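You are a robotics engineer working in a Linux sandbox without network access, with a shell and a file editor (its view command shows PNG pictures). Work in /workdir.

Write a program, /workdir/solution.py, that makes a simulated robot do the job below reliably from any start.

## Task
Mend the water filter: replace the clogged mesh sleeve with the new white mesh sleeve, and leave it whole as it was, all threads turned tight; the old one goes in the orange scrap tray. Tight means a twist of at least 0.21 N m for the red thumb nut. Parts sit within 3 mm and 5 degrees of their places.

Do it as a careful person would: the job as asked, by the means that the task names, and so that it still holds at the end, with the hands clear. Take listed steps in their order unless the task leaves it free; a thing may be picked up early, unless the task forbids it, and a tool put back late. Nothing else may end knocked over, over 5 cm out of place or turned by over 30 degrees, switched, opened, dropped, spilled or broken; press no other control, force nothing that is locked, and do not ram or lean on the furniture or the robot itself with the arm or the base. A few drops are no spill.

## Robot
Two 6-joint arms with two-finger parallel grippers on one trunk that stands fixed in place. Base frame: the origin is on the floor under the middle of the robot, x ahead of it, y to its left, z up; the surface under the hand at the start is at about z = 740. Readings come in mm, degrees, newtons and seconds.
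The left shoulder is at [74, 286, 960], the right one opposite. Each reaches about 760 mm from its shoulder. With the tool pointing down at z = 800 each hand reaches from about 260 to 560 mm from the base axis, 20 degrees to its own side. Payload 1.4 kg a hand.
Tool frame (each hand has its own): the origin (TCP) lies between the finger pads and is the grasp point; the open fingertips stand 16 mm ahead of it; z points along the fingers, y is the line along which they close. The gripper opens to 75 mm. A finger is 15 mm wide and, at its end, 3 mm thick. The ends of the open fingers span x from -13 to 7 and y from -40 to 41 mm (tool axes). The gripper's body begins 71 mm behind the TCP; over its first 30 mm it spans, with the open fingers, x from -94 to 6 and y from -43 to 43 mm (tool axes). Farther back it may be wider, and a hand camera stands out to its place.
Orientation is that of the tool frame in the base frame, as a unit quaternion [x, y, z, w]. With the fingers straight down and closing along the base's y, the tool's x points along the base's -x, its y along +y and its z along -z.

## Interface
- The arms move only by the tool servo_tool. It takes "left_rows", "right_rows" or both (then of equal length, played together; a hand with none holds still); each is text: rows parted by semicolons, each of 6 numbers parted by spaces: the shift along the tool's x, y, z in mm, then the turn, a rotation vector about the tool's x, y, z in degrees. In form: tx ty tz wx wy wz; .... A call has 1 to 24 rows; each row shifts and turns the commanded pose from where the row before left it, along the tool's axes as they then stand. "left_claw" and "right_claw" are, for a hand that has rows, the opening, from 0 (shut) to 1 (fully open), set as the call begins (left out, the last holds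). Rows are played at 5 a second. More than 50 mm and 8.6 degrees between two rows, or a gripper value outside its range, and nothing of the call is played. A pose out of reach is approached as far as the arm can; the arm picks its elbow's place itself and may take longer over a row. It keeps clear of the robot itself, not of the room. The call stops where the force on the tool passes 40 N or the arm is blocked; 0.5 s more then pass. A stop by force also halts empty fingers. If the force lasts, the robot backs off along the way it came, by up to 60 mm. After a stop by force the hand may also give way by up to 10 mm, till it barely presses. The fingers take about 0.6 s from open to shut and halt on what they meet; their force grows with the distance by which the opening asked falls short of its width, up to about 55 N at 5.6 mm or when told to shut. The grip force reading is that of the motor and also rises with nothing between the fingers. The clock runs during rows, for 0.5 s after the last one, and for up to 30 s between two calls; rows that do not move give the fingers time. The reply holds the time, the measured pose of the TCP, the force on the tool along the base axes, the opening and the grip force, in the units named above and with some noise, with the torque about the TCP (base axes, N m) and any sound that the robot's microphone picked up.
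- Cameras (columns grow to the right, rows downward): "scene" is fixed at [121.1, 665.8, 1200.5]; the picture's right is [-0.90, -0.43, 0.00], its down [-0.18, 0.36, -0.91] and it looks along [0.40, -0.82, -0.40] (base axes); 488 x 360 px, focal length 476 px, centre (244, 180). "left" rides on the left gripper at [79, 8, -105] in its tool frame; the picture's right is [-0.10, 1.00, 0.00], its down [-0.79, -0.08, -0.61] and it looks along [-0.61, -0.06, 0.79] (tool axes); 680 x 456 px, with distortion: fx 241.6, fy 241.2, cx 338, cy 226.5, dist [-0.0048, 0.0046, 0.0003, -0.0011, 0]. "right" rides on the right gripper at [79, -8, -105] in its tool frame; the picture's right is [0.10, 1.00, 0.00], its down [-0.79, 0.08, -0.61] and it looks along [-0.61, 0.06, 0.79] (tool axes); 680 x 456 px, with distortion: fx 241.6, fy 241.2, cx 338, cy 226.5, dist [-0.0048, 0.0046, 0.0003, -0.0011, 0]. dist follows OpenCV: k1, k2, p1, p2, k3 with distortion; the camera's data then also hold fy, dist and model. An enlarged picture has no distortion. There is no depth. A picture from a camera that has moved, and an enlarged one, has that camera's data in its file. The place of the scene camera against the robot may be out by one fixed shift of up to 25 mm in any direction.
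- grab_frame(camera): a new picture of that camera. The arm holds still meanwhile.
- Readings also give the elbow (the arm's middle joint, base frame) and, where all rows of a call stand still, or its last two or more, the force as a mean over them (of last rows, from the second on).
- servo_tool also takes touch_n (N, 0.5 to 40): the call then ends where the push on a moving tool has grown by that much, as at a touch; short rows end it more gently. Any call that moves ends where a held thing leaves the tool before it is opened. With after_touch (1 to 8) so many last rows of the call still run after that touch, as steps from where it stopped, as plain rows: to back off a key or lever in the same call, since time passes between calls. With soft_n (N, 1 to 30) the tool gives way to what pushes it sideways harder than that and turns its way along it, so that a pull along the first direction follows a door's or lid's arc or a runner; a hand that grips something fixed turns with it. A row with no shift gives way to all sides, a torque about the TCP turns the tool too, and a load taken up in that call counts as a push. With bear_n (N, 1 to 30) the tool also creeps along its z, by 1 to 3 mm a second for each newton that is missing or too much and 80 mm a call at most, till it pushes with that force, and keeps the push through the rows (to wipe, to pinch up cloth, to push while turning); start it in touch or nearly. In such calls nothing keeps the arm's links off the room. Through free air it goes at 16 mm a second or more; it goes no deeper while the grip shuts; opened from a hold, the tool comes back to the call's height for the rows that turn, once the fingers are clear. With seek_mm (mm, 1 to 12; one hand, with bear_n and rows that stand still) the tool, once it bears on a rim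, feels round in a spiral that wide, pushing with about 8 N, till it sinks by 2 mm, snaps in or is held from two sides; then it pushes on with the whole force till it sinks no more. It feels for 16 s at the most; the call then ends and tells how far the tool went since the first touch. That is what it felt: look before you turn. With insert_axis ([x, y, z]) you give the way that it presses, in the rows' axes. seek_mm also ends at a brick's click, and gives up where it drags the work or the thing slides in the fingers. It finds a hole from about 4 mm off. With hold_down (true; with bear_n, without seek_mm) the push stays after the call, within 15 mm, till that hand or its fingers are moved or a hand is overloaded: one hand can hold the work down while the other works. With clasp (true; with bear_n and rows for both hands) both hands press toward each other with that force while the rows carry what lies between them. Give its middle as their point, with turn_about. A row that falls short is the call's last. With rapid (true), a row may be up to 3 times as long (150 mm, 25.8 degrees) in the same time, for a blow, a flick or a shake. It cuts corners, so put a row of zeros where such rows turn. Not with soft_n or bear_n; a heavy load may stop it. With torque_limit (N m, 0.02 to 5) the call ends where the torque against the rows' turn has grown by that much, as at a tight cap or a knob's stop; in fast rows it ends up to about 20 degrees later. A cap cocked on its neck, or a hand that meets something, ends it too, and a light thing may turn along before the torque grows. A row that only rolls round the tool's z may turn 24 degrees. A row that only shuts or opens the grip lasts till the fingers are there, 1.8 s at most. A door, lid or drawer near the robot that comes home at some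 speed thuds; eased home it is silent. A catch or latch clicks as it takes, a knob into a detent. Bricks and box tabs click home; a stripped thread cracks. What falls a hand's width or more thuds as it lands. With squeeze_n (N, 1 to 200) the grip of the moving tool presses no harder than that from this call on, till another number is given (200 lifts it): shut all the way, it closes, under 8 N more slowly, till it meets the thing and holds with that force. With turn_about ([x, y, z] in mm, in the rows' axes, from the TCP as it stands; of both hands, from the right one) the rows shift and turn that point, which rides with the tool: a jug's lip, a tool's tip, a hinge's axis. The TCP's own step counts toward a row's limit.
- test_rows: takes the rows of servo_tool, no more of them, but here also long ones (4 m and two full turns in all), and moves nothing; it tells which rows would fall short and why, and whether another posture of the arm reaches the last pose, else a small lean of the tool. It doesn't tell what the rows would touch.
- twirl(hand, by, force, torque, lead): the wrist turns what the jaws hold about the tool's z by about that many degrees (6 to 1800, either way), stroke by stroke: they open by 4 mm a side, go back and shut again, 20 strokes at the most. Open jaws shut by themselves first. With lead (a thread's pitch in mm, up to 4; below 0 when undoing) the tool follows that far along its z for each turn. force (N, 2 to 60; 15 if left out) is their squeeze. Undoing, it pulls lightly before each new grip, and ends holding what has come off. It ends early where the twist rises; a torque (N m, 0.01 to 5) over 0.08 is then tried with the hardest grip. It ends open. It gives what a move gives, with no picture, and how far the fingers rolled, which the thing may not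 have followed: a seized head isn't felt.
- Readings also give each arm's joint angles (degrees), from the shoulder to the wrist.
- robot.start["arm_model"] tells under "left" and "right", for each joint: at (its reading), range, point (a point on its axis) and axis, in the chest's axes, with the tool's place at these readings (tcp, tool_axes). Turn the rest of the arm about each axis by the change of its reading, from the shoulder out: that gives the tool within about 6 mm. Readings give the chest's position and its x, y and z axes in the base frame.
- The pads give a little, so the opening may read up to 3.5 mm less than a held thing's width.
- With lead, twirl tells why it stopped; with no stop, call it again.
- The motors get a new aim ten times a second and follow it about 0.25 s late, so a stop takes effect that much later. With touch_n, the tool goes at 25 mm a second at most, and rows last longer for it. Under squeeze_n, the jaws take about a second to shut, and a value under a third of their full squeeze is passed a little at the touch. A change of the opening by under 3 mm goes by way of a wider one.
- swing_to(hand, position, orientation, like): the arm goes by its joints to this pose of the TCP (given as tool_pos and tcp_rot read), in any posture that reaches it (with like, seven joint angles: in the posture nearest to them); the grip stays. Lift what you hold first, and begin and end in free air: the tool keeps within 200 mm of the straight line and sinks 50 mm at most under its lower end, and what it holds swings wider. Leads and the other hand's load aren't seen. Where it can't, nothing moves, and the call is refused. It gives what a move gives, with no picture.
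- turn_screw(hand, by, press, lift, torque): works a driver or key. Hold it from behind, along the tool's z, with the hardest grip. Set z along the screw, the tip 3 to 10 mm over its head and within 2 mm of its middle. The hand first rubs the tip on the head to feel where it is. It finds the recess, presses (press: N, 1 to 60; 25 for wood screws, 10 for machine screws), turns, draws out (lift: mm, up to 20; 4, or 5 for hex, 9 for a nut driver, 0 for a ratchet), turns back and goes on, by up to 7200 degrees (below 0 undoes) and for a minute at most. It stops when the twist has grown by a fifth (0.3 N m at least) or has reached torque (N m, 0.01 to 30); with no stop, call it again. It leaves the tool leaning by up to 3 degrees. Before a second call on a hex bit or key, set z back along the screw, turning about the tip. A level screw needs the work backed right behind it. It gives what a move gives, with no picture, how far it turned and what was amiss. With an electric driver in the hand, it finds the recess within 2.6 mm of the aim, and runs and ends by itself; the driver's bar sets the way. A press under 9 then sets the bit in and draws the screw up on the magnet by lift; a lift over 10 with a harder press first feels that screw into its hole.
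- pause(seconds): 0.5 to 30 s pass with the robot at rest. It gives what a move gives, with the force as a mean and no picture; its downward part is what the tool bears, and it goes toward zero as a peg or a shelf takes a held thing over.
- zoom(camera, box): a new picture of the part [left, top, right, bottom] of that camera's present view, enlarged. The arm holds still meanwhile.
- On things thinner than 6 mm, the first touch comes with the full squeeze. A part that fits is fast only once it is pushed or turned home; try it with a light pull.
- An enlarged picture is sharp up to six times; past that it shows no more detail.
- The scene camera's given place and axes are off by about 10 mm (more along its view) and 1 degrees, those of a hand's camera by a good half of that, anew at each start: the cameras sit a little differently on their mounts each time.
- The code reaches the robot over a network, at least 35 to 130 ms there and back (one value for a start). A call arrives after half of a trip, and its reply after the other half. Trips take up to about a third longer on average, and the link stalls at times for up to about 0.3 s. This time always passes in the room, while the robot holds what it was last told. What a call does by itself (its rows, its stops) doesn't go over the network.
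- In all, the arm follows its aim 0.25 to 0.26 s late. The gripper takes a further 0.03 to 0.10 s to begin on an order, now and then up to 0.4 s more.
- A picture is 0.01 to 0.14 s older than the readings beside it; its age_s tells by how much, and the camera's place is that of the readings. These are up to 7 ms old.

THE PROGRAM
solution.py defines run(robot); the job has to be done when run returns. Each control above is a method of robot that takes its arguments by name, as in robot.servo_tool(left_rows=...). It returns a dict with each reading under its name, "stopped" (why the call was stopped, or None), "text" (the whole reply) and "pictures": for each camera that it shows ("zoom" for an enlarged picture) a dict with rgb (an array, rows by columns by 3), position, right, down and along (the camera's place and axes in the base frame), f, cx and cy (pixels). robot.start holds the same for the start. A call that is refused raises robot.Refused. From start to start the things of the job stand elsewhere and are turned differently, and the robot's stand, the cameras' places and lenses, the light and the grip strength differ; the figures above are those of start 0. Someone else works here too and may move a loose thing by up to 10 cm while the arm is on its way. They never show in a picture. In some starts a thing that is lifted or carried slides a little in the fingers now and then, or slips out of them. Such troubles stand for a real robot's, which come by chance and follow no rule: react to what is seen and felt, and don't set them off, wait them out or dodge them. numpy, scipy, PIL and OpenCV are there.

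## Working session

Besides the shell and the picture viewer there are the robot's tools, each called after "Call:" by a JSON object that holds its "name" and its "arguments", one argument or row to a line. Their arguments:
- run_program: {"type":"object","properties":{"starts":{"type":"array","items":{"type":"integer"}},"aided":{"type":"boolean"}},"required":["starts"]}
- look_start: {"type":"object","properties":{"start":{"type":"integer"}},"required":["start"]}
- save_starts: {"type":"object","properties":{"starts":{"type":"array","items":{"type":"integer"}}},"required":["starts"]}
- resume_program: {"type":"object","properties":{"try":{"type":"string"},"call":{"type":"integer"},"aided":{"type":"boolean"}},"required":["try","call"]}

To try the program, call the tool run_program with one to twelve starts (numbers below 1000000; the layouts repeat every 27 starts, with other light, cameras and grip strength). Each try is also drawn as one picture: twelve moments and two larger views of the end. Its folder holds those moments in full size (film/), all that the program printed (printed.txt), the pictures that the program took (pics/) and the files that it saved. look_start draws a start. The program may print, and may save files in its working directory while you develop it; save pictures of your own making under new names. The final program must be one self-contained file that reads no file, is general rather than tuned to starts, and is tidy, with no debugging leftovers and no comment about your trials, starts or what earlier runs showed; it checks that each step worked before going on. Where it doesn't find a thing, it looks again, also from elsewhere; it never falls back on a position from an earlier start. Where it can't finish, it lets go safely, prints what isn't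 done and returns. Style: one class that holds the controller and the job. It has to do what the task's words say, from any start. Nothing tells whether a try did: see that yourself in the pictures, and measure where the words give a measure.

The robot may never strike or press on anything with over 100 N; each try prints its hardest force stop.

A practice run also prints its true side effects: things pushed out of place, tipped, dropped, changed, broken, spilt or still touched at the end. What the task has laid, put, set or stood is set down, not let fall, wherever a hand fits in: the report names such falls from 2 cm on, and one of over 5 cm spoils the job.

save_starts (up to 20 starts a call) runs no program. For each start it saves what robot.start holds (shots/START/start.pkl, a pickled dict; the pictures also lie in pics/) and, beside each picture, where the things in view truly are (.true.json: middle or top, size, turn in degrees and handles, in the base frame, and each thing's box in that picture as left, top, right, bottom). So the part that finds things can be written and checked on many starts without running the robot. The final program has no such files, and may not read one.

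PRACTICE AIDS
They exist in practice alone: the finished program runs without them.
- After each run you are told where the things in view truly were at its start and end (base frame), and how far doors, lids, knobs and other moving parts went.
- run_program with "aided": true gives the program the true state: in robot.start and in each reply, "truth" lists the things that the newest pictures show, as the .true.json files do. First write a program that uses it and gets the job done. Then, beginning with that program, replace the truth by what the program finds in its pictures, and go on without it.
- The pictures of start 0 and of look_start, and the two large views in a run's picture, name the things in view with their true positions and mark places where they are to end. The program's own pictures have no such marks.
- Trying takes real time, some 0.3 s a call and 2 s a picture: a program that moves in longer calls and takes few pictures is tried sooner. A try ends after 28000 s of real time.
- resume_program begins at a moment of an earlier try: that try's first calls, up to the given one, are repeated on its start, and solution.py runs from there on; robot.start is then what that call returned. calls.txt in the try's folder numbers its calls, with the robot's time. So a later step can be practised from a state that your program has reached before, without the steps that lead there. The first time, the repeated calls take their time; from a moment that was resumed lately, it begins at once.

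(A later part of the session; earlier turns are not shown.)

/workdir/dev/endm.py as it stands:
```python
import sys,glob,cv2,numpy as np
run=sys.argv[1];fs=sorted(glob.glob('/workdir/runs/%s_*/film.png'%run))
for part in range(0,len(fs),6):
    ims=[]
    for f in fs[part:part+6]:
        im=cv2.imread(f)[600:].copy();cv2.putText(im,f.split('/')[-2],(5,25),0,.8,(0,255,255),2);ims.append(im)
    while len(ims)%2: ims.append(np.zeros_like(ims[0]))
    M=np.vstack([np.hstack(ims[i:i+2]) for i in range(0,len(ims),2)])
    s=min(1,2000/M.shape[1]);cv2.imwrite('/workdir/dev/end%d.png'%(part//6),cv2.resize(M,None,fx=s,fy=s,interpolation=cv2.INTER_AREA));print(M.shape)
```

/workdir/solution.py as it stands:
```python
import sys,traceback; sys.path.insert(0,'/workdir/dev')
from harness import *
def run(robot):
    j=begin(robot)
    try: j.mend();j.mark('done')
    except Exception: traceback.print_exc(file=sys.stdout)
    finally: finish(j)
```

View /workdir/dev/end0.png

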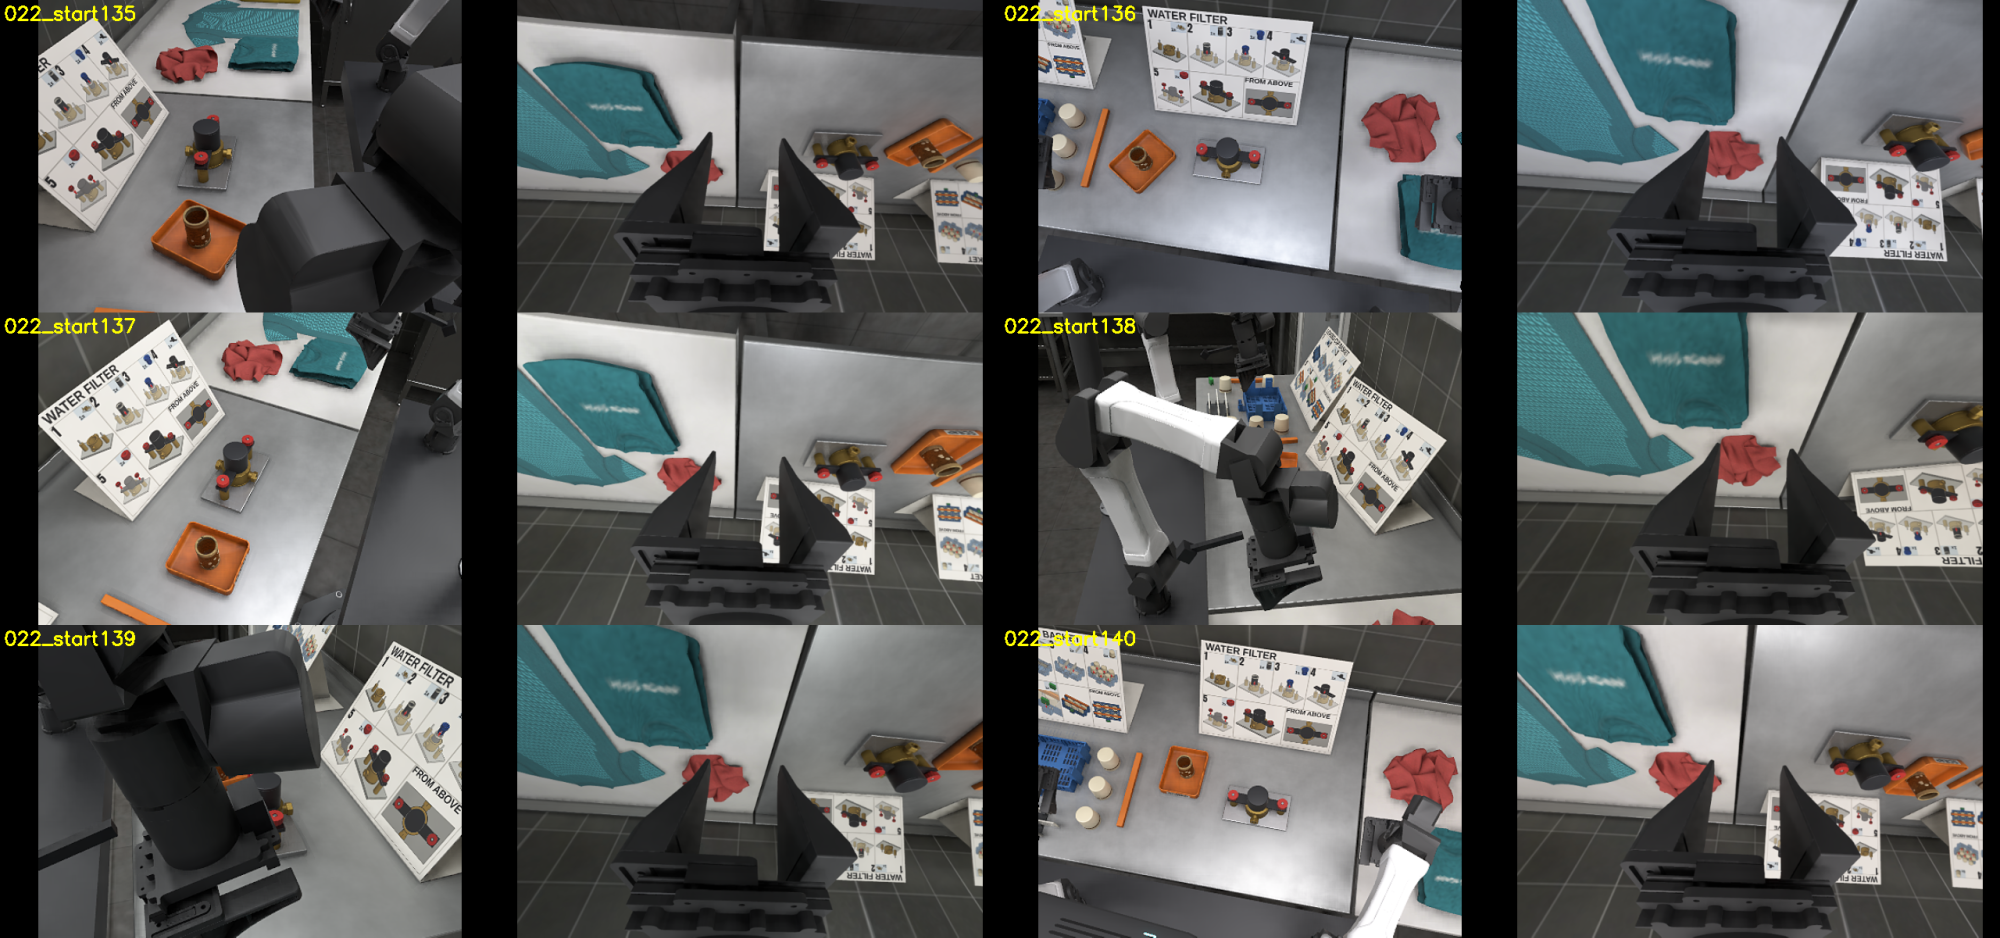

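View /workdir/dev/end1.png

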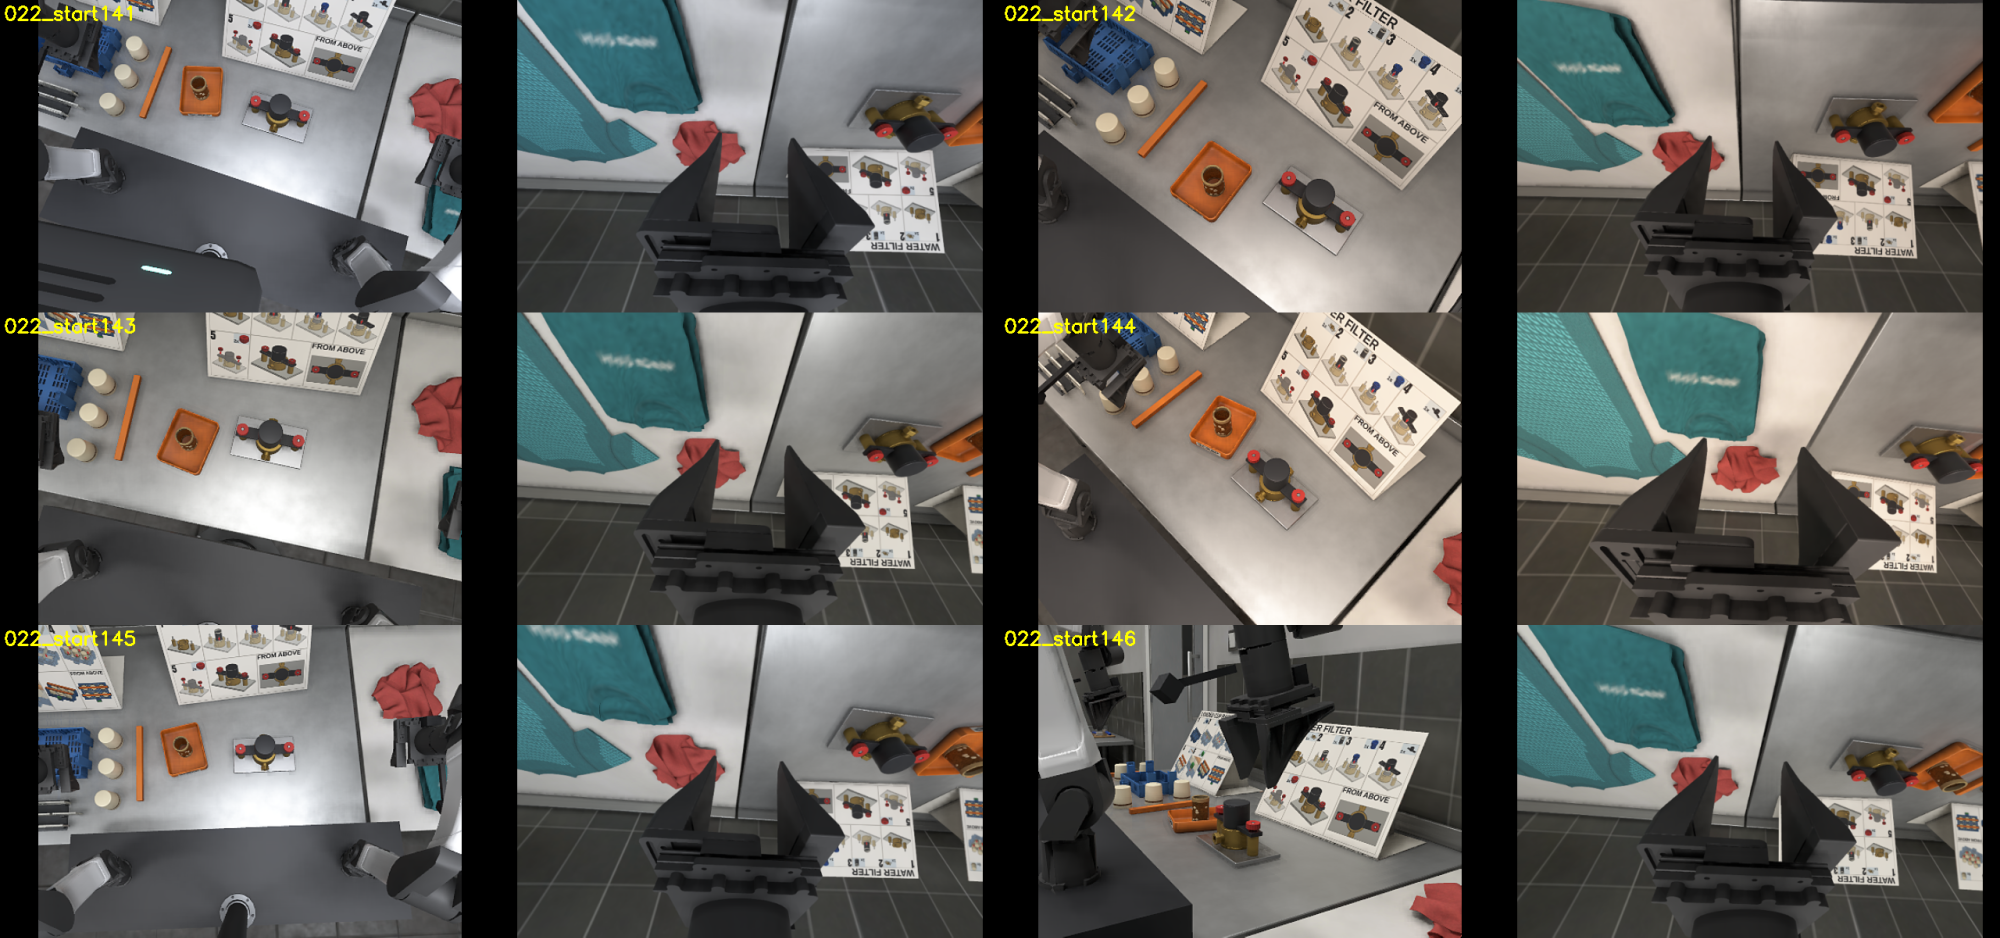

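```bash
cd /workdir; cp -r src src_v7; cp dev/job.py solution.py; cat src/a_geom.py src/c_model.py
```

```text
from contextlib import suppress
from itertools import product
from types import SimpleNamespace as Bag

import cv2
import numpy as np
from scipy.spatial.transform import Rotation

HANDS = {"left": 1, "right": -1}
TABLE = 740.0
DEG = np.pi / 180


# ---------------------------------------------------------------- poses (mm, degrees)

def pose(shift=(0, 0, 0), turn=(0, 0, 0)):
    """The 4 x 4 pose of a shift and a rotation vector."""
    T = np.eye(4)
    T[:3, :3] = cv2.Rodrigues(np.asarray(turn, float) * DEG)[0]
    T[:3, 3] = shift
    return T


def step(x):
    return pose(x[:3], x[3:])


def unstep(T):
    """Shift and rotation vector of a pose that turns by less than half a turn."""
    axis = np.array([T[2, 1] - T[1, 2], T[0, 2] - T[2, 0], T[1, 0] - T[0, 1]])
    size = np.linalg.norm(axis)
    angle = np.arctan2(size, T[0, 0] + T[1, 1] + T[2, 2] - 1)
    return np.concatenate([T[:3, 3], axis * angle / (DEG * max(size, 1e-12))])


def inv(T):
    out = np.eye(4)
    out[:3, :3] = T[:3, :3].T
    out[:3, 3] = -T[:3, :3].T @ T[:3, 3]
    return out


def apply(T, points):
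    return np.asarray(points, float) @ T[:3, :3].T + T[:3, 3]


def frame(axes, origin):
    """The pose with these (nearly orthogonal) axes."""
    u, _, vt = np.linalg.svd(np.transpose(axes))
    T = pose(origin)
    T[:3, :3] = u @ vt
    return T


def from_quaternion(position, quaternion):
    return pose(position, Rotation.from_quat(quaternion).as_rotvec() / DEG)


def quaternion_of(T):
    return [float(value) for value in Rotation.from_matrix(T[:3, :3]).as_quat()]


def upright(position, yaw=0.0):
    return pose(position, (0, 0, yaw))


def yaw_of(T):
    return np.arctan2(T[1, 0], T[0, 0]) / DEG


def lean_of(T):
    return np.arccos(np.clip(T[2, 2], -1, 1)) / DEG


def wrap(angle, period=360):
    return (angle + period / 2) % period - period / 2


def hand_pose(position, yaw, tilt=0.0):
    """The tool from above, its camera facing along yaw, the fingers leaning that way by tilt."""
    return upright(position, yaw) @ pose(turn=(0, 180 - tilt, 0))


def tilt_of(tool):
    return -np.arcsin(tool[2, 0]) / DEG


def raised(T, height):
    return pose((0, 0, height)) @ T


# ---------------------------------------------------------------- kinematics

def forward(arm, q, jacobian=False):
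    """The tool's pose at these joint angles, by the robot's own model."""
    T, axes, points = np.eye(4), [], []
    for point, axis, angle in zip(arm.points, arm.axes, q - arm.home):
        if jacobian:
            axes.append(T[:3, :3] @ axis)
            points.append(apply(T, point))
        joint = pose(point, axis * angle)
        joint[:3, 3] -= joint[:3, :3] @ point
        T = T @ joint
    T = T @ arm.tool
    if not jacobian:
        return T
    return T, np.vstack([np.cross(axes, T[:3, 3] - points).T * DEG, np.transpose(axes)])


def inverse(arm, goal, q):
    """The joint angles near q that give this pose, or None."""
    q = np.array(q, float)
    for _ in range(25):
        T, J = forward(arm, q, True)
        miss = np.concatenate([goal[:3, 3] - T[:3, 3], unstep(goal @ inv(T))[3:]])
        if np.abs(miss).max() < 1e-3:
            return q
        change = np.linalg.solve(J, miss)
        q += change / max(1, np.abs(change).max() / 25)
        q[2] = max(q[2], 18)
    return None


# ---------------------------------------------------------------- the robot and the parts

JOINTS = [0, 1, 3, 4, 5, 6]
CHEST = np.array([0.0, 0.0, 960.0])
PIVOT = pose((400, 0, TABLE))
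LAG = np.array([0.2, 0.95, 0.65, 0.7, 0.45, 0.35])
SAG = np.array([0.0, 0.0, -0.28, 0.25, 0.0, 0.0])
BACKLASH = np.array([-0.13, 0.0, 0.0, 0.0, 0.0, -0.07])
DOUBT = np.array([15, 15, 3, 0.3, 0.3, 3] + [1.5, 1.5, 1.5, 4, 4, 4] + [6, 6, 6, 0.7, 0.7, 0.7])
STRAY = np.diag(np.square([0.3, 0.3, 0.3, 0.1, 0.1, 0.1]))
FULL_OPENING = 75.0

FINGER = np.array([[6.57, 14.74, -30], [6.45, 7.55, -12.69], [5.6, 3.01, 15.5], [5.6, 0.16, 15.7],
                   [-7.7, -0.33, 12.23], [-39.85, 1.37, -25]])
FINGER_ROOT = np.array([[-90, 0, -70], [7, 0, -70], [7, 36, -70], [7, 30, -48]])
GRIPPER = np.array([[7, -60, -62], [7, 60, -62], [-94, 60, -62], [-94, -60, -62]])
FINGER_SLICES = [(15, -8, 3), (0, -18, 6), (-13, -30, 8), (-30, -45, 14), (-48, -68, 28)]
SLAB = [block("black", (-110, -430, 810), (168, 430, 895))]
AREA = np.array([[150, -420], [660, 420]])

COLOURS = {"steel": (0, 0, 0), "black": (-1, 0, 0), "red": (-0.3, 1.4, 0.7), "brass": (-0.3, 0.25, 1),
           "blue": (-0.5, -0.6, -1.2), "white": (0.6, 0, 0), "mesh": (-0.3, 0, 0), "grime": (-0.7, 0.2, 0.4),
           "tan": (-0.2, 0.25, 0.6), "orange": (0, 0.55, 0.85)}

STUDS = (-70.0, 70.0)
BODY = [block("steel", (-54.3, -93.4, 0), (54.3, 93.4, 12)), tube("brass", 35.9, 12, 54.7, bore=26.1, edges="tbsi")]
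BODY += [block("brass", (x, -14, 18), (x + 36, 14, 46), edges=False) for x in (-62, 26)]
BODY += [tube("brass", 11.85, 12, 54.6, at=(0, y)) for y in STUDS]
BODY += [tube("steel", 4, 54.6, 82, at=(0, y), edges="s") for y in STUDS]


def sleeve(colour, rim, mesh, edges):
    solids = [tube(rim, 22.9, 62, 72, bore=18.9, edges="tsi"), tube(mesh, 22, 10, 62, bore=19.5, edges=edges),
              tube(rim, 22.9, 0, 10, bore=18.9, edges="bs")]
    return dict(solids=solids, marks=[mark(colour, 72, 21, [15, 26])], width=45.8, top=72, grip=62, depth=2,
                gates=[39], play=2.2)


# A part is held at the height grip, that far (depth) ahead of the TCP. On its way down to its seat
# it has to pass something narrow at each of the heights in gates. It may end off centre by play.
COVER = dict(solids=[tube("black", 29.3, 0.7, 53.2), block("black", (-13.85, -84.8, 0.7), (13.85, 84.8, 9))],
             marks=[mark("black", 53, 22, [36])] + [mark("black", 9, 9, [19], y) for y in STUDS],
             width=58.8, top=53, grip=38, depth=2, gates=[47, 27], play=2.5)
NUT = dict(solids=[tube("red", 14.77, 6.7, 17.6, bore=3.9, edges="tbsi"), tube("red", 7, 0, 6.7, edges="")],
           marks=[mark("red", 18, 8, [21])], width=29.3, top=18, grip=13, depth=9, gates=[18], play=2.5)
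STRAINER = dict(solids=[tube("blue", 22.24, 30.2, 43.6, bore=13.9, edges="tbsi"), tube("blue", 17.6, 0, 30.2, bore=14, edges="")],
                marks=[mark("blue", 43.6, 18, [28])], width=44.5, top=44, grip=39, depth=11, gates=[30], play=2.7)
TRAY = dict(solids=[block("orange", (-60, -75, 0), (60, 75, 4))]
            + [block("orange", (x, -75, 0), (x + 4, 75, 30)) for x in (-60, 56)]
            + [block("orange", (-60, y, 0), (60, y + 4, 30)) for y in (-75, 71)])
PARTS = {"right nut": (NUT, (0, STUDS[0], 64)), "left nut": (NUT, (0, STUDS[1], 64)), "cover": (COVER, (0, 0, 55)),
         "strainer": (STRAINER, (0, 0, 58)), "old sleeve": (sleeve("tan", "tan", "grime", "bs"), (0, 0, 16)),
         "new sleeve": (sleeve("white", "steel", "mesh", "b"), (0, 0, 16)), "tray": (TRAY, (0, 0, 0))}
BODY_MARKS = [mark("brass", 55, 31, [42])] + [mark("brass", 55, 8, [18], y) for y in STUDS]
PITCH = 1.25
NUT_TILTS = (15, 22, 29, 35)
TILTS = (15, 25, 3, 35, -10, -25)
FEELERS = [(0, 0), (0, 0), (-1.3, 0), (1.3, 0), (0, 1.3), (0, -1.3)]
OUTLOOKS = [(x, y) for x in (250, 350, 450) for y in (-230, -70, 70, 230)]
SURE = 0.55
THREAD = 7.6
TIGHT = 0.42
```

```bash
cd /workdir; cat src/b_vision.py
```

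```text
# ---------------------------------------------------------------- solids and their edges

def tube(colour, radius, low, high, bore=0.0, at=(0, 0), edges="tbs"):
    """An upright cylinder. Edges: top, bottom, sides, and the bore's inner rim."""
    return Bag(round=True, colour=colour, radius=radius, low=low, high=high, bore=bore,
               at=np.array(at, float), edges=edges)


def block(colour, low, high, edges=True):
    return Bag(round=False, colour=colour, low=np.array(low, float), high=np.array(high, float),
               edges=edges)


def ray_hits(solid, eye, rays):
    """How far along each ray from the eye the solid begins."""
    with np.errstate(all="ignore"):
        if solid.round:
            a, b = (solid.low - eye[2]) / rays[:, 2], (solid.high - eye[2]) / rays[:, 2]
            off = eye[:2] - solid.at
            square, along = (rays[:, :2] ** 2).sum(1), rays[:, :2] @ off

            def crossings(radius):
                root = np.sqrt(along ** 2 - square * (off @ off - radius ** 2))
                return (-along - root) / square, (-along + root) / square

            near, far = crossings(solid.radius)
            near, far = np.maximum(np.minimum(a, b), near), np.minimum(np.maximum(a, b), far)
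            if solid.bore:
                a, b = crossings(solid.bore)
                near = np.where((near > a) & (near < b), b, near)
        else:
            a, b = (solid.low - eye) / rays, (solid.high - eye) / rays
            near, far = np.minimum(a, b).max(1), np.maximum(a, b).min(1)
        return np.where((near < far) & (near > 0), near, np.inf)


def line_points(a, b, spacing):
    length = np.linalg.norm(b - a)
    count = max(2, int(length / spacing))
    share = (np.arange(count)[:, None] + 0.5) / count
    return np.hstack([a + (b - a) * share, np.tile((b - a) / length, (count, 1))])


def ring_points(centre, radius, height, spacing):
    count = max(16, int(2 * np.pi * radius / spacing))
    angle = np.arange(count) * 2 * np.pi / count
    x, y, zero = np.cos(angle), np.sin(angle), np.zeros(count)
    return np.column_stack([centre[0] + radius * x, centre[1] + radius * y, zero + height, -y, x, zero])


def outline(solid, eye, spacing):
    """Points on the solid's edges as seen from the eye, each with its tangent."""
    found = [np.zeros((0, 6))]
    if solid.round:
        for edge, radius, height in (("t", solid.radius, solid.high), ("b", solid.radius, solid.low),
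                                     ("i", solid.bore, solid.high)):
            if edge in solid.edges:
                found.append(ring_points(solid.at, radius, height, spacing))
        off = eye[:2] - solid.at
        if "s" in solid.edges and np.linalg.norm(off) > solid.radius:
            spread = np.arccos(solid.radius / np.linalg.norm(off))
            for angle in np.arctan2(off[1], off[0]) + np.array([-spread, spread]):
                xy = solid.at + solid.radius * np.array([np.cos(angle), np.sin(angle)])
                found.append(line_points(np.append(xy, solid.low), np.append(xy, solid.high), spacing))
    elif solid.edges:
        for corner in np.ndindex(2, 2, 2):
            start = np.where(corner, solid.high, solid.low)
            for axis in np.flatnonzero(np.array(corner) == 0):
                found.append(line_points(start, np.where(np.arange(3) == axis, solid.high, start), spacing))
    return np.vstack(found)


def project(view, points):
    """Pixels of points in the camera's frame."""
    return points[..., :2] / np.maximum(points[..., 2:], 1e-6) * view.f + view.centre


def cast(view, bodies, pixels):
    """Depth and number (-1 for none) of the first solid at each pixel; bodies are (solids, pose)."""
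    rays = np.column_stack([(pixels - view.centre) / view.f, np.ones(len(pixels))])
    hits = np.array([ray_hits(solid, inv(T)[:3, 3], rays @ T[:3, :3]) for solids, T in bodies for solid in solids])
    depth = hits.min(0)
    return depth, np.where(np.isfinite(depth), hits.argmin(0), -1)


def edge_pixels(view, T, edges):
    """Pixels and picture normals of edge points, and which of them lie in the picture."""
    points = apply(T, edges[:, :3])
    pixels = project(view, points)
    along = project(view, apply(T, edges[:, :3] + 0.1 * edges[:, 3:])) - pixels
    normals = along[:, ::-1] * [-1, 1] / np.maximum(np.linalg.norm(along, axis=1), 1e-9)[:, None]
    inside = (points[:, 2] > 20) & (pixels > 4).all(1) & (pixels < view.size - 5).all(1)
    return pixels, normals, inside


def sample(image, pixels):
    maps = np.asarray(pixels, np.float32)
    return cv2.remap(image, maps, None, cv2.INTER_LINEAR, borderMode=cv2.BORDER_REPLICATE)


def solid_edges(view, solids, T, others=()):
    """The visible edges of a body at pose T in the camera, with the change of colour across each."""
    eye = inv(T)[:3, 3]
    spacing = np.clip(5 * np.linalg.norm(eye) / view.f, 0.8, 2.5)
    outlines = [outline(solid, eye, spacing) for solid in solids]
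    edges = np.vstack(outlines)
    owner = np.repeat(np.arange(len(solids)), [len(o) for o in outlines])
    pixels, normals, keep = edge_pixels(view, T, edges)
    bodies = [(solids, T), *others]
    depth = apply(T, edges[:, :3])[:, 2]
    before_depth, before = cast(view, bodies, pixels - 2 * normals)
    after_depth, after = cast(view, bodies, pixels + 2 * normals)
    keep &= cast(view, bodies, pixels)[0] > depth - 0.3
    keep &= ((before == owner) | (after == owner)) & (np.minimum(before_depth, after_depth) > depth - 8)
    keep &= sample(view.hidden, pixels[None])[0] == 0
    colours = np.array([COLOURS[s.colour] for body, _ in bodies for s in body] + [COLOURS["steel"]])
    change = colours[after] - colours[before]
    size = np.linalg.norm(change, axis=1)
    return Bag(points=edges[keep, :3], pixels=pixels[keep], normals=normals[keep], owner=owner[keep],
               change=(change / np.maximum(size, 1e-6)[:, None])[keep], signed=size[keep] > 0.1)


def finger_edges(view, T):
    """The outline of both black fingers, for the tool at pose T in the camera."""
    edges = []
    for side in (1, -1):
        corners = (FINGER + [0, view.opening / 2, 0]) * [1, side, 1]
        edges += [line_points(a, b, 0.8)[1:-1] * [1, 1, 1, side, side, side] for a, b in zip(corners, corners[1:])]
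    edges = np.vstack(edges)
    pixels, normals, keep = edge_pixels(view, T, edges)
    return Bag(points=edges[keep, :3], pixels=pixels[keep], normals=normals[keep], owner=np.zeros(keep.sum(), int),
               change=np.tile([1.0, 0, 0], (keep.sum(), 1)), signed=np.ones(keep.sum(), bool))


def finger_mask(view, T):
    """Where the fingers and the gripper hide the picture."""
    mask = np.zeros(view.rgb.shape[:2], np.uint8)
    shapes = [GRIPPER] + [(np.vstack([FINGER, FINGER_ROOT]) + [0, view.opening / 2, 0]) * [1, side, 1]
                          for side in (1, -1)]
    for corners in shapes:
        cv2.fillPoly(mask, [np.round(project(view, apply(T, corners))).astype(np.int32)], 255)
    return cv2.dilate(mask, np.ones((3, 3), np.uint8), iterations=2 + int(view.f / 200))


# ---------------------------------------------------------------- fitting edges to a picture

def tints(rgb):
    """Brightness, redness and yellowness, on a scale that doesn't depend on the light."""
    return np.log(rgb + 25) @ np.array([[1 / 3, 1, 0.5], [1 / 3, -1, 0.5], [1 / 3, 0, -1]], np.float32)


def edge_response(view, edges, reach, run=1):
    """The picture across each edge, up to reach pixels either way, and how edge-like each place is over a run of points."""
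    across = edges.pixels[:, None] + edges.normals[:, None] * np.arange(-reach - 1, reach + 2)[None, :, None]
    along = edges.normals[:, None, ::-1] * [1.5, -1.5]
    profile = sum(sample(view.smooth, across + k * along) for k in (-1, 0, 1)) / 3
    tint = tints(profile)
    rise = cv2.blur(tint[:, 2:] - tint[:, :-2], (1, run))
    response = np.where(edges.signed[:, None], (rise * edges.change[:, None]).sum(2), np.abs(rise[..., 0]))
    return profile[:, 2:] - profile[:, :-2], response


def match_edges(view, edges, reach):
    """For each edge point, the distance along its normal to the picture's edge, and that edge's strength."""
    slope, response = edge_response(view, edges, reach + 3)
    middle, offsets = response[:, 3:-3], np.arange(-reach, reach + 1)
    peak = (middle >= response[:, 2:-4]) & (middle >= response[:, 4:-2])
    score = peak * np.sqrt(np.maximum(middle, 0)) * np.exp(-0.5 * (offsets / (0.8 * reach)) ** 2)
    row, best = np.arange(len(score)), score.argmax(1) + 3
    strength = np.where(score.max(1) > 0, response[row, best], 0)
    steep = (slope * slope[row, best][:, None]).sum(2)
    best = best + np.argmax([steep[row, best + k] for k in range(-2, 3)], 0) - 2
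    a, b, c = (steep[row, best + k] for k in (-1, 0, 1))
    return best - reach - 3 + np.clip(0.5 * (a - c) / np.minimum(a - 2 * b + c, -1e-9), -0.5, 0.5), strength


def best_shift(view, edges, reach):
    """The shift of all edges in the picture, up to reach pixels, at which they match best."""
    span = int(1.5 * reach) + 3
    response = np.clip(edge_response(view, edges, span, 5)[1], -0.05, 0.15) * np.where(edges.signed, 1, 0.5)[:, None]
    response = cv2.GaussianBlur(response.astype(np.float32), (9, 1), 2)
    grid = np.arange(-reach, reach + 1, 2.0)
    shifts = np.stack(np.meshgrid(grid, grid), -1).reshape(-1, 2)
    columns = np.round(shifts @ edges.normals.T + span).astype(int)
    return shifts[response[np.arange(len(response)), columns].sum(1).argmax()]


def fit_edges(view, edges_at, T, sigma, slack, noise=2.0):
    """Refines the pose T of a body in the camera until its edges lie on the picture's.

    sigma is the doubt about T along and about the body's axes, slack how far off (mm) it may be in the picture.
    """
    prior, stiffness, failed = T, np.diag(1 / np.square(sigma)), Bag(T=T, share=0.0, score=0.0)
    edges = edges_at(T)
    if len(edges.points) < 12:
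        return failed
    scale = view.f / apply(T, edges.points)[:, 2].mean()
    if slack * scale > 8:
        T = pose(np.append(best_shift(view, edges, int(min(slack * scale, 110))) / scale, 0)) @ T
    for reach in (20, 14, 10, 7, 5, 3, 3)[0 if slack > 12 else 2:]:
        edges = edges_at(T)
        if len(edges.points) < 12:
            return failed
        distance, strength = match_edges(view, edges, reach)
        found = edges.pixels + edges.normals * distance[:, None]
        trust = np.clip(strength / 0.15, 0, 1) * (strength > 0.03) * np.where(edges.signed, 1, 0.4) / noise ** 2
        for turn in range(4):
            points = apply(T, edges.points)
            miss = ((found - project(view, points)) * edges.normals).sum(1)
            pull = np.column_stack([edges.normals, -(edges.normals * points[:, :2]).sum(1) / points[:, 2]])
            pull = (pull * view.f / points[:, 2:]) @ T[:3, :3]
            J = np.hstack([pull, np.cross(edges.points, pull) * DEG])
            weight = trust / (1 + (miss / max(reach / (2 + turn), 0.8)) ** 2) ** 2
            info, force = J.T @ (J * weight[:, None]), J.T @ (weight * miss)
            change = np.linalg.solve(info + stiffness, force - stiffness @ unstep(inv(prior) @ T))
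            T = T @ step(change)
    good = (np.abs(miss) < max(1.5, 0.35 * scale)) & (strength > 0.04)
    share = good[edges.signed].mean() if edges.signed.sum() >= 12 else 0.0
    return Bag(T=T, share=share, score=share + good.mean(), info=info, force=force - info @ change, edges=edges, good=good, found=found)


def top_view(view, height, low, high):
    """The picture laid on the plane at this height, one pixel a mm from low to high (x, y), and what of it was seen."""
    x, y = np.meshgrid(np.arange(low[0], high[0]), np.arange(low[1], high[1]), indexing="ij")
    points = apply(inv(view.camera), np.stack([x, y, np.full(x.shape, height)], -1))
    pixels = project(view, points)
    seen = (points[..., 2] > 30) & (pixels > 0).all(2) & (pixels < view.size - 1).all(2)
    return tints(sample(view.smooth, pixels)), seen & (sample(view.hidden, pixels) == 0)


def disc_score(tint, seen, colour, inner, outer):
    """At each place of a top view, how well the circle of radius inner has this colour against that of radius outer."""
    level = np.where(seen, tint @ (np.array(COLOURS[colour]) / np.linalg.norm(COLOURS[colour])), np.nan)
    pad = int(max(inner, outer)) + 1
    level = np.pad(level.astype(np.float32), pad, constant_values=np.nan)
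    total = 0
    for angle in np.arange(24) * np.pi / 12:
        a, b = (pad + np.round(r * np.array([np.cos(angle), np.sin(angle)])).astype(int) for r in (inner, outer))
        rise = level[a[0]:, a[1]:][:seen.shape[0], :seen.shape[1]] - level[b[0]:, b[1]:][:seen.shape[0], :seen.shape[1]]
        total = total + np.clip(np.nan_to_num(rise) / (0.4 * np.linalg.norm(COLOURS[colour])), -1, 1)
    return total / 24


def peaks(score, least, count):
    """The best places of a score map, at least 15 pixels apart."""
    score = cv2.GaussianBlur(score.astype(np.float32), (0, 0), 1.0)
    places = np.argwhere((score >= cv2.dilate(score, np.ones((31, 31), np.uint8))) & (score > least))
    return places[np.argsort(-score[tuple(places.T)])][:count]


def mark(colour, height, on, offs, y=0.0):
    """A level disc or ring on a part: its colour and place, a radius on it and radii off it."""
    return Bag(colour=colour, height=height, on=on, offs=offs, y=y)


def likely_places(view, marks, slack=1, floor=TABLE, count=4):
    """The upright poses on this floor at which a picture best shows these marks."""
    maps = []
    for m in marks:
        tint, seen = top_view(view, floor + m.height, *AREA)
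        score = np.mean([disc_score(tint, seen, m.colour, m.on, off) for off in m.offs], 0).astype(np.float32)
        score = cv2.GaussianBlur(np.maximum(score, 0) ** 2, (0, 0), 1.0)
        maps.append(0.2 * score + 0.8 * cv2.GaussianBlur(cv2.dilate(score, np.ones((slack, slack), np.uint8)), (0, 0), 2))
    yaws = np.arange(-90, 90, 4) if any(m.y for m in marks) else np.zeros(1)
    scores = np.array([np.mean([np.roll(score, np.round(m.y * np.array([np.sin(a), -np.cos(a)])).astype(int), (0, 1))
                                for m, score in zip(marks, maps)], 0) for a in yaws * DEG])
    return [upright((*(cell + AREA[0]), floor), yaws[scores[:, cell[0], cell[1]].argmax()])
            for cell in peaks(scores.max(0), 0.09, count)]
```

```bash
cd /workdir; cat src/d_ctrl.py
```

```text
def eased(rows):
    """Shares of a way, for about so many rows at full pace, with a gentle end."""
    count = int(1.5 * rows) + 1
    return np.sin(np.arange(1, count + 1) / count * np.pi / 2)


def moved(solids, shift):
    """The same solids, shifted."""
    out = [Bag(**vars(solid)) for solid in solids]
    for solid in out:
        if solid.round:
            solid.at, solid.low, solid.high = solid.at + shift[:2], solid.low + shift[2], solid.high + shift[2]
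        else:
            solid.low, solid.high = solid.low + shift, solid.high + shift
    return out


def skin_of(solids):
    """Points on the rims of the tubes and all over the blocks."""
    points = []
    for s in solids:
        if s.round:
            points += [ring_points(s.at, s.radius, z, 1e3)[:, :3] for z in (s.low, s.high)]
        else:
            points.append(list(product(*(np.linspace(a, b, 2 + int((b - a) / 15)) for a, b in zip(s.low, s.high)))))
    return np.vstack(points)


def distance_to(bodies, points):
    """How near any of the points comes to any of the bodies (solids, pose); below 0 if inside."""
    nearest = np.inf
    for solids, T in bodies:
        local = apply(inv(T), points)
        for s in solids:
            if s.round:
                gaps = np.column_stack([np.linalg.norm(local[:, :2] - s.at, axis=1) - s.radius,
                                        np.maximum(s.low - local[:, 2], local[:, 2] - s.high)])
            else:
                gaps = np.maximum(s.low - local, local - s.high)
            nearest = min(nearest, (np.linalg.norm(np.maximum(gaps, 0), axis=1) + np.minimum(gaps.max(1), 0)).min())
    return nearest


def hand_points(opening):
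    """Points on the outside of the fingers, the gripper and its camera, in the tool's frame."""
    points = [[x, side * (opening / 2 + y), z] for z, back, thick in FINGER_SLICES for side in (1, -1)
              for x in np.linspace(back, 7, 4) for y in (0, thick)]
    points += [[x, y, z] for x in (-94, -60, -25, 8) for y in (-50, -17, 17, 50) for z in (-66, -105)]
    points += [[x, y, z] for x in (35, 66, 110) for y in (-24, 0, 24) for z in (-95, -140)]
    return np.array(points, float)


def bare_table(view):
    """Which cells of the work area show smooth, bare steel."""
    tint, seen = top_view(view, TABLE, *AREA)
    tint = cv2.GaussianBlur(tint, (0, 0), 1.5)
    rough = np.linalg.norm(np.dstack([cv2.Sobel(tint, -1, 1, 0), cv2.Sobel(tint, -1, 0, 1)]), axis=2) / 8
    smooth = seen & (rough < 0.02)
    middle = np.s_[60:380, 170:-170]
    if smooth[middle].sum() < 2000:
        return np.zeros_like(smooth)
    off = tint - np.median(tint[middle][smooth[middle]], 0)
    return smooth & (off[..., 0] > -0.6) & (np.abs(off[..., 1:]).max(2) < 0.14)


def tray_place(view):
    """Where a picture shows the orange tray, or None."""
    levels = []
    for height in (4, 30):
        tint, seen = top_view(view, TABLE + height, *AREA)
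        red, yellow = tint[..., 1], tint[..., 2]
        levels.append(np.where((red > 0.33) & (yellow > 0.45) & (red < 0.95 * yellow), 1.0, -1.0) * seen)
    level = cv2.resize(np.min(levels, 0), None, fx=0.5, fy=0.5, interpolation=cv2.INTER_AREA).astype(np.float32)
    cells = np.dstack([*np.mgrid[-100:101:2, -100:101:2], np.zeros((101, 101))])
    best = (0.3, None)
    for yaw in range(-90, 90, 6):
        inside = (np.abs(apply(upright((0, 0, 0), -yaw), cells)[..., :2]) < TRAY["solids"][0].high[:2]).all(2)
        score = cv2.filter2D(level, -1, (inside / inside.sum()).astype(np.float32), borderType=cv2.BORDER_CONSTANT)
        if score.max() > best[0]:
            middle = np.argwhere(score > score.max() - 0.01).mean(0)
            best = (score.max(), upright((*(2 * middle + AREA[0]), TABLE), yaw))
    return best[1]


def make_thing(name, kind, seat):
    """A part is in the hand of arm (at grasp), on the filter (at rest) or on the table (at T)."""
    fitted = name not in ("new sleeve", "tray")
    return Bag(name=name, **kind, round=all(s.round for s in kind["solids"]), seat=pose(seat), untouched=fitted,
               handled=fitted, rest=pose(seat) if fitted else None, T=None, arm=None, grasp=None, reserved=None,
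               last_seen=PIVOT[:2, 3])


def true_tool(arm, q, sense, errors):
    """Where the tool really is at these joint readings, given the arm's errors (stand, joints, camera)."""
    return PIVOT @ step(errors[:6]) @ inv(PIVOT) @ forward(arm, q + errors[6:12] + BACKLASH * sense)


def true_mount(arm, errors):
    return step(errors[12:]) @ arm.mount


def calibrate(arm):
    """Fits the arm's errors to all that its camera has seen of its own fingers and of the filter."""
    def misses(errors):
        back = inv(true_mount(arm, errors))
        return np.array([unstep(s.back @ back @ (np.eye(4) if s.target is None else
                                                 inv(true_tool(arm, s.q, s.sense, errors)) @ s.target))
                         for s in arm.sightings])

    for turn in range(4):
        miss = misses(arm.errors)
        slopes = np.stack([(misses(arm.errors + 0.01 * e) - miss) / 0.01 for e in np.eye(18)], -1)
        info, force = np.diag(DOUBT ** -2.0), -arm.errors / DOUBT ** 2
        for s, m, J in zip(arm.sightings, miss, slopes):
            weight = 1 / (1 + m @ s.info @ m / 60) if turn > 1 else 1
            info, force = info + weight * J.T @ s.info @ J, force + weight * J.T @ (s.force - s.info @ m)
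        arm.errors = arm.errors + np.linalg.solve(info, force)


class Job:
    def __init__(self, robot):
        self.robot = robot
        self.arms = {hand: self.make_arm(hand) for hand in HANDS}
        self.filter = None
        self.bare = np.zeros(AREA[1] - AREA[0], bool)
        self.things = {name: make_thing(name, *part) for name, part in PARTS.items()}

    def make_arm(self, hand):
        start = self.robot.start
        model, picture = start["arm_model"][hand], start["pictures"][hand]
        home, limits, points, axes = (np.array(model[key], float)[JOINTS] for key in ("at", "range", "point", "axis"))
        reading = from_quaternion(start[hand + "_tool_pos"], start[hand + "_tcp_rot"])
        camera = frame([picture["right"], picture["down"], picture["along"]], picture["position"])
        arm = Bag(hand=hand, home=home, limits=limits, points=points + CHEST,
                  axes=axes / np.linalg.norm(axes, axis=1)[:, None],
                  tool=frame(model["tool_axes"], model["tcp"] + CHEST), mount=inv(reading) @ camera,
                  lens=Bag(f=picture["f"], centre=np.array([picture["cx"], picture["cy"]])),
                  frame_size=np.array(picture["rgb"].shape[1::-1]), errors=np.zeros(18), sightings=[],
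                  sense=np.zeros(6), parked=False, adrift=False, opening=start[hand + "_opening"], aim=reading)
        arm.q = inverse(arm, reading, home)
        arm.want, arm.order = arm.q.copy(), arm.q.copy()
        return arm

    # ------------------------------------------------------------ moving

    def note(self, mover, reply):
        """Takes in the readings after a move of this arm; tells whether it went through.

        Here and below, an InterruptedError names a thing that is no longer where it was.
        """
        for hand, arm in self.arms.items():
            rough = np.array(reply[hand + "_joint angles"])[JOINTS]
            q = inverse(arm, from_quaternion(reply[hand + "_tool_pos"], reply[hand + "_tcp_rot"]), rough)
            q = rough if q is None else q
            travel = q - arm.q
            arm.sense = np.clip(arm.sense + np.sign(travel) * np.maximum(np.abs(travel) - 0.04, 0) / 0.13, -1, 1)
            arm.q, arm.opening = q, reply[hand + "_opening"]
            arm.force, arm.moment = np.array(reply[hand + "_force"]), np.array(reply[hand + "_moment"])
        stopped = bool(reply["stopped"]) or "out of reach" in reply["text"]
        if stopped:
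            self.halt(mover)
        for thing in self.things.values():
            if thing.arm and not self.holds(thing.arm, thing):
                raise InterruptedError(thing.name)
        return not stopped

    def halt(self, arm):
        arm.want, arm.order, arm.aim, arm.adrift = arm.q, arm.q, forward(arm, arm.q), True

    def tool(self, arm, q=None):
        return true_tool(arm, arm.q if q is None else q, arm.sense, arm.errors)

    def solve(self, arm, goal, near=None):
        """The joint readings at which the tool really is at the goal, or None if that is out of reach."""
        goal = PIVOT @ inv(step(arm.errors[:6])) @ inv(PIVOT) @ goal
        if near is None:
            towards = goal[:2, 3] - arm.points[0, :2]
            heading = np.arctan2(towards[1], towards[0]) / DEG
            turn = wrap(heading - yaw_of(goal) + 180)
            near = np.array([heading, 30, 70, 80, 90, turn]) * [arm.axes[0, 2], 1, 1, 1, 1, arm.axes[0, 2]]
        offset = arm.errors[6:12] + BACKLASH * arm.sense
        q = inverse(arm, goal, near + offset)
        return None if q is None else q - offset

    def reach(self, arm, goal, near=None):
        q = self.solve(arm, goal, near)
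        if q is None:
            raise RuntimeError("a pose is out of the %s arm's reach" % arm.hand)
        return q

    def room(self, arm, q):
        """By how many degrees the joints stay clear of their limits and of a stretched elbow."""
        if q is None:
            return -90.0
        return min((q - arm.limits[:, 0]).min(), (arm.limits[:, 1] - q).min(), q[2] - 28)

    def send(self, arm, orders, opening=None, **options):
        """Plays a list of joint orders as rows."""
        rows, longest = [], 3 if options.get("rapid") else 1
        for order in np.clip(orders, arm.limits[:, 0] + 0.4, arm.limits[:, 1] - 0.4):
            whole = unstep(inv(arm.aim) @ forward(arm, order))
            count = int(max(np.linalg.norm(whole[:3]) / 46, np.linalg.norm(whole[3:]) / 8.2) / longest) + 1
            for share in np.arange(1, count + 1) / count:
                row = np.round(unstep(inv(arm.aim) @ forward(arm, arm.order + share * (order - arm.order))), 3)
                rows.append(" ".join("%.3f" % value for value in row))
                arm.aim = arm.aim @ step(row)
            arm.order = order
        if opening is not None:
            options[arm.hand + "_claw"] = float(np.clip(opening / FULL_OPENING, 0, 1))
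        try:
            return all(self.note(arm, self.robot.servo_tool(**{arm.hand + "_rows": ";".join(rows[k:k + 24])}, **options))
                       for k in range(0, len(rows), 24))
        except (InterruptedError, self.robot.Refused):
            self.halt(arm)
            raise

    def anchor(self, arm):
        """Gives the robot the commanded pose anew; rows only add up, so it drifts, and a stop leaves it uncertain."""
        arm.adrift = False
        with suppress(self.robot.Refused):
            self.note(arm, self.robot.swing_to(hand=arm.hand, position=list(arm.aim[:3, 3]),
                                               orientation=quaternion_of(arm.aim), like=list(np.insert(arm.order, 2, 0))))

    def follow(self, arm, path, rest=1, **options):
        """Moves through a list of joint angles, each joint's order leading by what its friction holds back."""
        orders, lead = [], arm.order - arm.want
        for q in path:
            lead = np.clip(lead + 2.5 * (q - arm.want), SAG - LAG, SAG + LAG)
            arm.want = q
            orders.append(q + lead)
        return self.send(arm, orders + orders[-1:] * rest, **options)

    def line(self, arm, q, goal, pace):
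        """Joint angles from q straight to the goal, about pace mm apart and closer at the end."""
        start, path = self.tool(arm, q), []
        whole = unstep(inv(start) @ goal)
        for share in eased(max(np.linalg.norm(whole[:3]), 4 * np.linalg.norm(whole[3:])) / pace):
            q = self.reach(arm, start @ step(share * whole), q)
            path.append(q)
        return path

    def glide(self, arm, goal, pace=15.0, **options):
        return self.follow(arm, self.line(arm, arm.want, goal, pace), **options)

    def lift(self, arm, height, pace=15.0, **options):
        return self.glide(arm, raised(self.tool(arm, arm.want), height), pace, **options)

    def swing(self, arm, q, **options):
        """Moves joint by joint to these angles; for ways through free air."""
        start = arm.want
        way = np.linalg.norm(forward(arm, q)[:3, 3] - forward(arm, start)[:3, 3])
        shares = eased(max(way / 40, np.abs(q - start).max() / 8))
        return self.follow(arm, [start + share * (q - start) for share in shares], **options)

    def vantage(self, arm, position, yaw, least_tilt=0):
        """Joint angles for a look from this place, the hand leaning as far as its reach calls for; or None."""
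        for tilt in range(least_tilt, 36, 7):
            q = self.solve(arm, hand_pose(position, yaw, tilt))
            if self.room(arm, q) > 2:
                return q
        return None

    def aim(self, arm, goal, points=((0, 0, 0),), tolerance=1.0, rise=10.0):
        """Comes down onto the goal, and again with a corrected aim until these points of the tool are on it.

        The joints stick and jump in small moves, but a longer move repeats well.
        """
        shift = np.zeros(6)
        for _ in range(4):
            target = pose(goal[:3, 3]) @ step(shift) @ pose(-goal[:3, 3]) @ goal
            path = self.line(arm, arm.want, raised(target, rise), 15)
            self.follow(arm, path + self.line(arm, path[-1], target, 4))
            miss = apply(goal, points) - apply(self.tool(arm), points)
            if np.linalg.norm(miss[:, :2], axis=1).max() < tolerance and abs(miss[:, 2].mean()) < 2.5:
                return
            shift[:3] += 0.6 * miss.mean(0)
            shift[5] += 0.6 * wrap(yaw_of(goal) - yaw_of(self.tool(arm))) * (len(points) > 1)

    def grip(self, arm, opening, **options):
        rows = 2 + int(abs(opening - arm.opening) / 25)
        return self.send(arm, [arm.order] * rows, opening, **options)

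    # ------------------------------------------------------------ looking

    def camera(self, arm):
        return self.tool(arm) @ true_mount(arm, arm.errors)

    def look(self, arm, points=None, margin=12):
        """A picture by this hand's camera, enlarged to these points with a margin in mm."""
        low, high = np.zeros(2), arm.frame_size
        if points is not None:
            local = apply(inv(self.camera(arm)), points)
            pixels = np.clip(project(arm.lens, local), 0, arm.frame_size)
            pad = margin * arm.lens.f / max(local[:, 2].mean(), 50)
            middle = (pixels.min(0) + pixels.max(0)) / 2
            half = np.maximum(np.ptp(pixels, axis=0) / 2 + pad, arm.frame_size / 11)
            half = np.minimum((half / arm.frame_size).max(), 0.5) * arm.frame_size
            middle = np.clip(middle, half, arm.frame_size - half)
            low, high = middle - half, middle + half
        picture = self.robot.zoom(camera=arm.hand, box=[int(round(v)) for v in (*low, *high)])["pictures"]["zoom"]
        view = Bag(rgb=picture["rgb"], smooth=cv2.GaussianBlur(picture["rgb"].astype(np.float32), (0, 0), 0.7),
                   f=picture["f"], centre=np.array([picture["cx"], picture["cy"]]) - 0.5,
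                   size=np.array(picture["rgb"].shape[1::-1]), opening=arm.opening, camera=self.camera(arm))
        view.hidden = finger_mask(view, inv(true_mount(arm, arm.errors)))
        return view

    def learn(self, arm, fit, target):
        """Adds a fitted pose, of the filter or (without a target) of the fingers, to the arm's calibration."""
        soften = np.linalg.inv(np.eye(6) + fit.info @ STRAY * (0.05 if target is None else 1))
        arm.sightings.append(Bag(back=inv(fit.T), info=soften @ fit.info, force=soften @ fit.force,
                                 target=target, q=arm.q, sense=arm.sense))
        calibrate(arm)
```

Call:
{"name": "run_program", "arguments": {
  "starts": [147,148,149,150,151,152,153,154,155,156,157,158]
}}

```text
start 147: the program ran to its end; ended at 935 s after 502 calls; force stops 0; side effects: none; picture: runs/023_start147/film.png
truly, at the start (base frame, mm): 
truly, at the end (base frame, mm): 
The filter is mended.

start 148: the program ran to its end; ended at 919 s after 455 calls; force stops 0; side effects: none; picture: runs/023_start148/film.png
truly, at the start (base frame, mm): 
truly, at the end (base frame, mm): 
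The filter is mended.

start 149: the program ran to its end; ended at 907 s after 454 calls; force stops 0; side effects: none; picture: runs/023_start149/film.png
truly, at the start (base frame, mm): 
truly, at the end (base frame, mm): 
The filter is mended.

start 150: the program ran to its end; ended at 990 s after 537 calls; force stops 0; side effects: none; picture: runs/023_start150/film.png
truly, at the start (base frame, mm): 
truly, at the end (base frame, mm): 
The filter is mended.

start 151: the program ran to its end; ended at 1004 s after 499 calls; force stops 0; side effects: none; picture: runs/023_start151/film.png
truly, at the start (base frame, mm): 
truly, at the end (base frame, mm): 
The filter is mended.

start 152: the program ran to its end; ended at 908 s after 466 calls; force stops 0; side effects: none; picture: runs/023_start152/film.png
truly, at the start (base frame, mm): 
truly, at the end (base frame, mm): 
The filter is mended.

start 153: the program ran to its end; ended at 970 s after 488 calls; force stops 0; side effects: none; picture: runs/023_start153/film.png
truly, at the start (base frame, mm): 
truly, at the end (base frame, mm): 
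The cover is not where it should be; looking for it.
The filter is mended.

start 154: the program ran to its end; ended at 857 s after 433 calls; force stops 0; side effects: none; picture: runs/023_start154/film.png
truly, at the start (base frame, mm): 
truly, at the end (base frame, mm): 
The filter is mended.

start 155: the program ran to its end; ended at 875 s after 461 calls; force stops 0; side effects: none; picture: runs/023_start155/film.png
truly, at the start (base frame, mm): 
truly, at the end (base frame, mm): 
The filter is mended.

start 156: the program ran to its end; ended at 892 s after 451 calls; force stops 0; side effects: none; picture: runs/023_start156/film.png
truly, at the start (base frame, mm): 
truly, at the end (base frame, mm): 
The filter is mended.

start 157: the program ran to its end; ended at 969 s after 553 calls; force stops 0; side effects: none; picture: runs/023_start157/film.png
truly, at the start (base frame, mm): 
truly, at the end (base frame, mm): 
The filter is mended.

start 158: the program ran to its end; ended at 911 s after 460 calls; force stops 0; side effects: none; picture: runs/023_start158/film.png
truly, at the start (base frame, mm): 
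truly, at the end (base frame, mm): 
The filter is mended.
```

```bash
cd /workdir; cp solution.py dev/good_023.py; python3 dev/endm.py 023; ls runs/023_start153 runs/023_start153/pics | head -30; head -20 runs/023_start153/calls.txt | cut -c1-300
```

```text
(1200, 2560, 3)
(1200, 2560, 3)
runs/023_start153:
calls.txt
film
film.png
pics
printed.txt
solution.py

runs/023_start153/pics:
000_left.json
000_left.png
000_right.json
000_right.png
000_scene.json
000_scene.png
003_zoom.json
003_zoom.png
006_zoom.json
006_zoom.png
008_zoom.json
008_zoom.png
009_zoom.json
009_zoom.png
012_zoom.json
012_zoom.png
016_zoom.json
016_zoom.png
018_zoom.json
018_zoom.png
021_zoom.json
1 2.8 s servo_tool
2 4.6 s servo_tool
3 4.7 s zoom
4 6.3 s servo_tool
5 6.4 s zoom
6 9.4 s servo_tool
7 9.5 s zoom
8 10.6 s zoom
9 14.7 s servo_tool
10 14.8 s zoom
11 20.5 s servo_tool
12 21.7 s servo_tool
13 21.8 s zoom
14 25.5 s servo_tool
15 25.6 s zoom
16 28.0 s servo_tool
17 28.1 s zoom
18 28.7 s zoom
19 32.6 s servo_tool
20 32.6 s zoom
```

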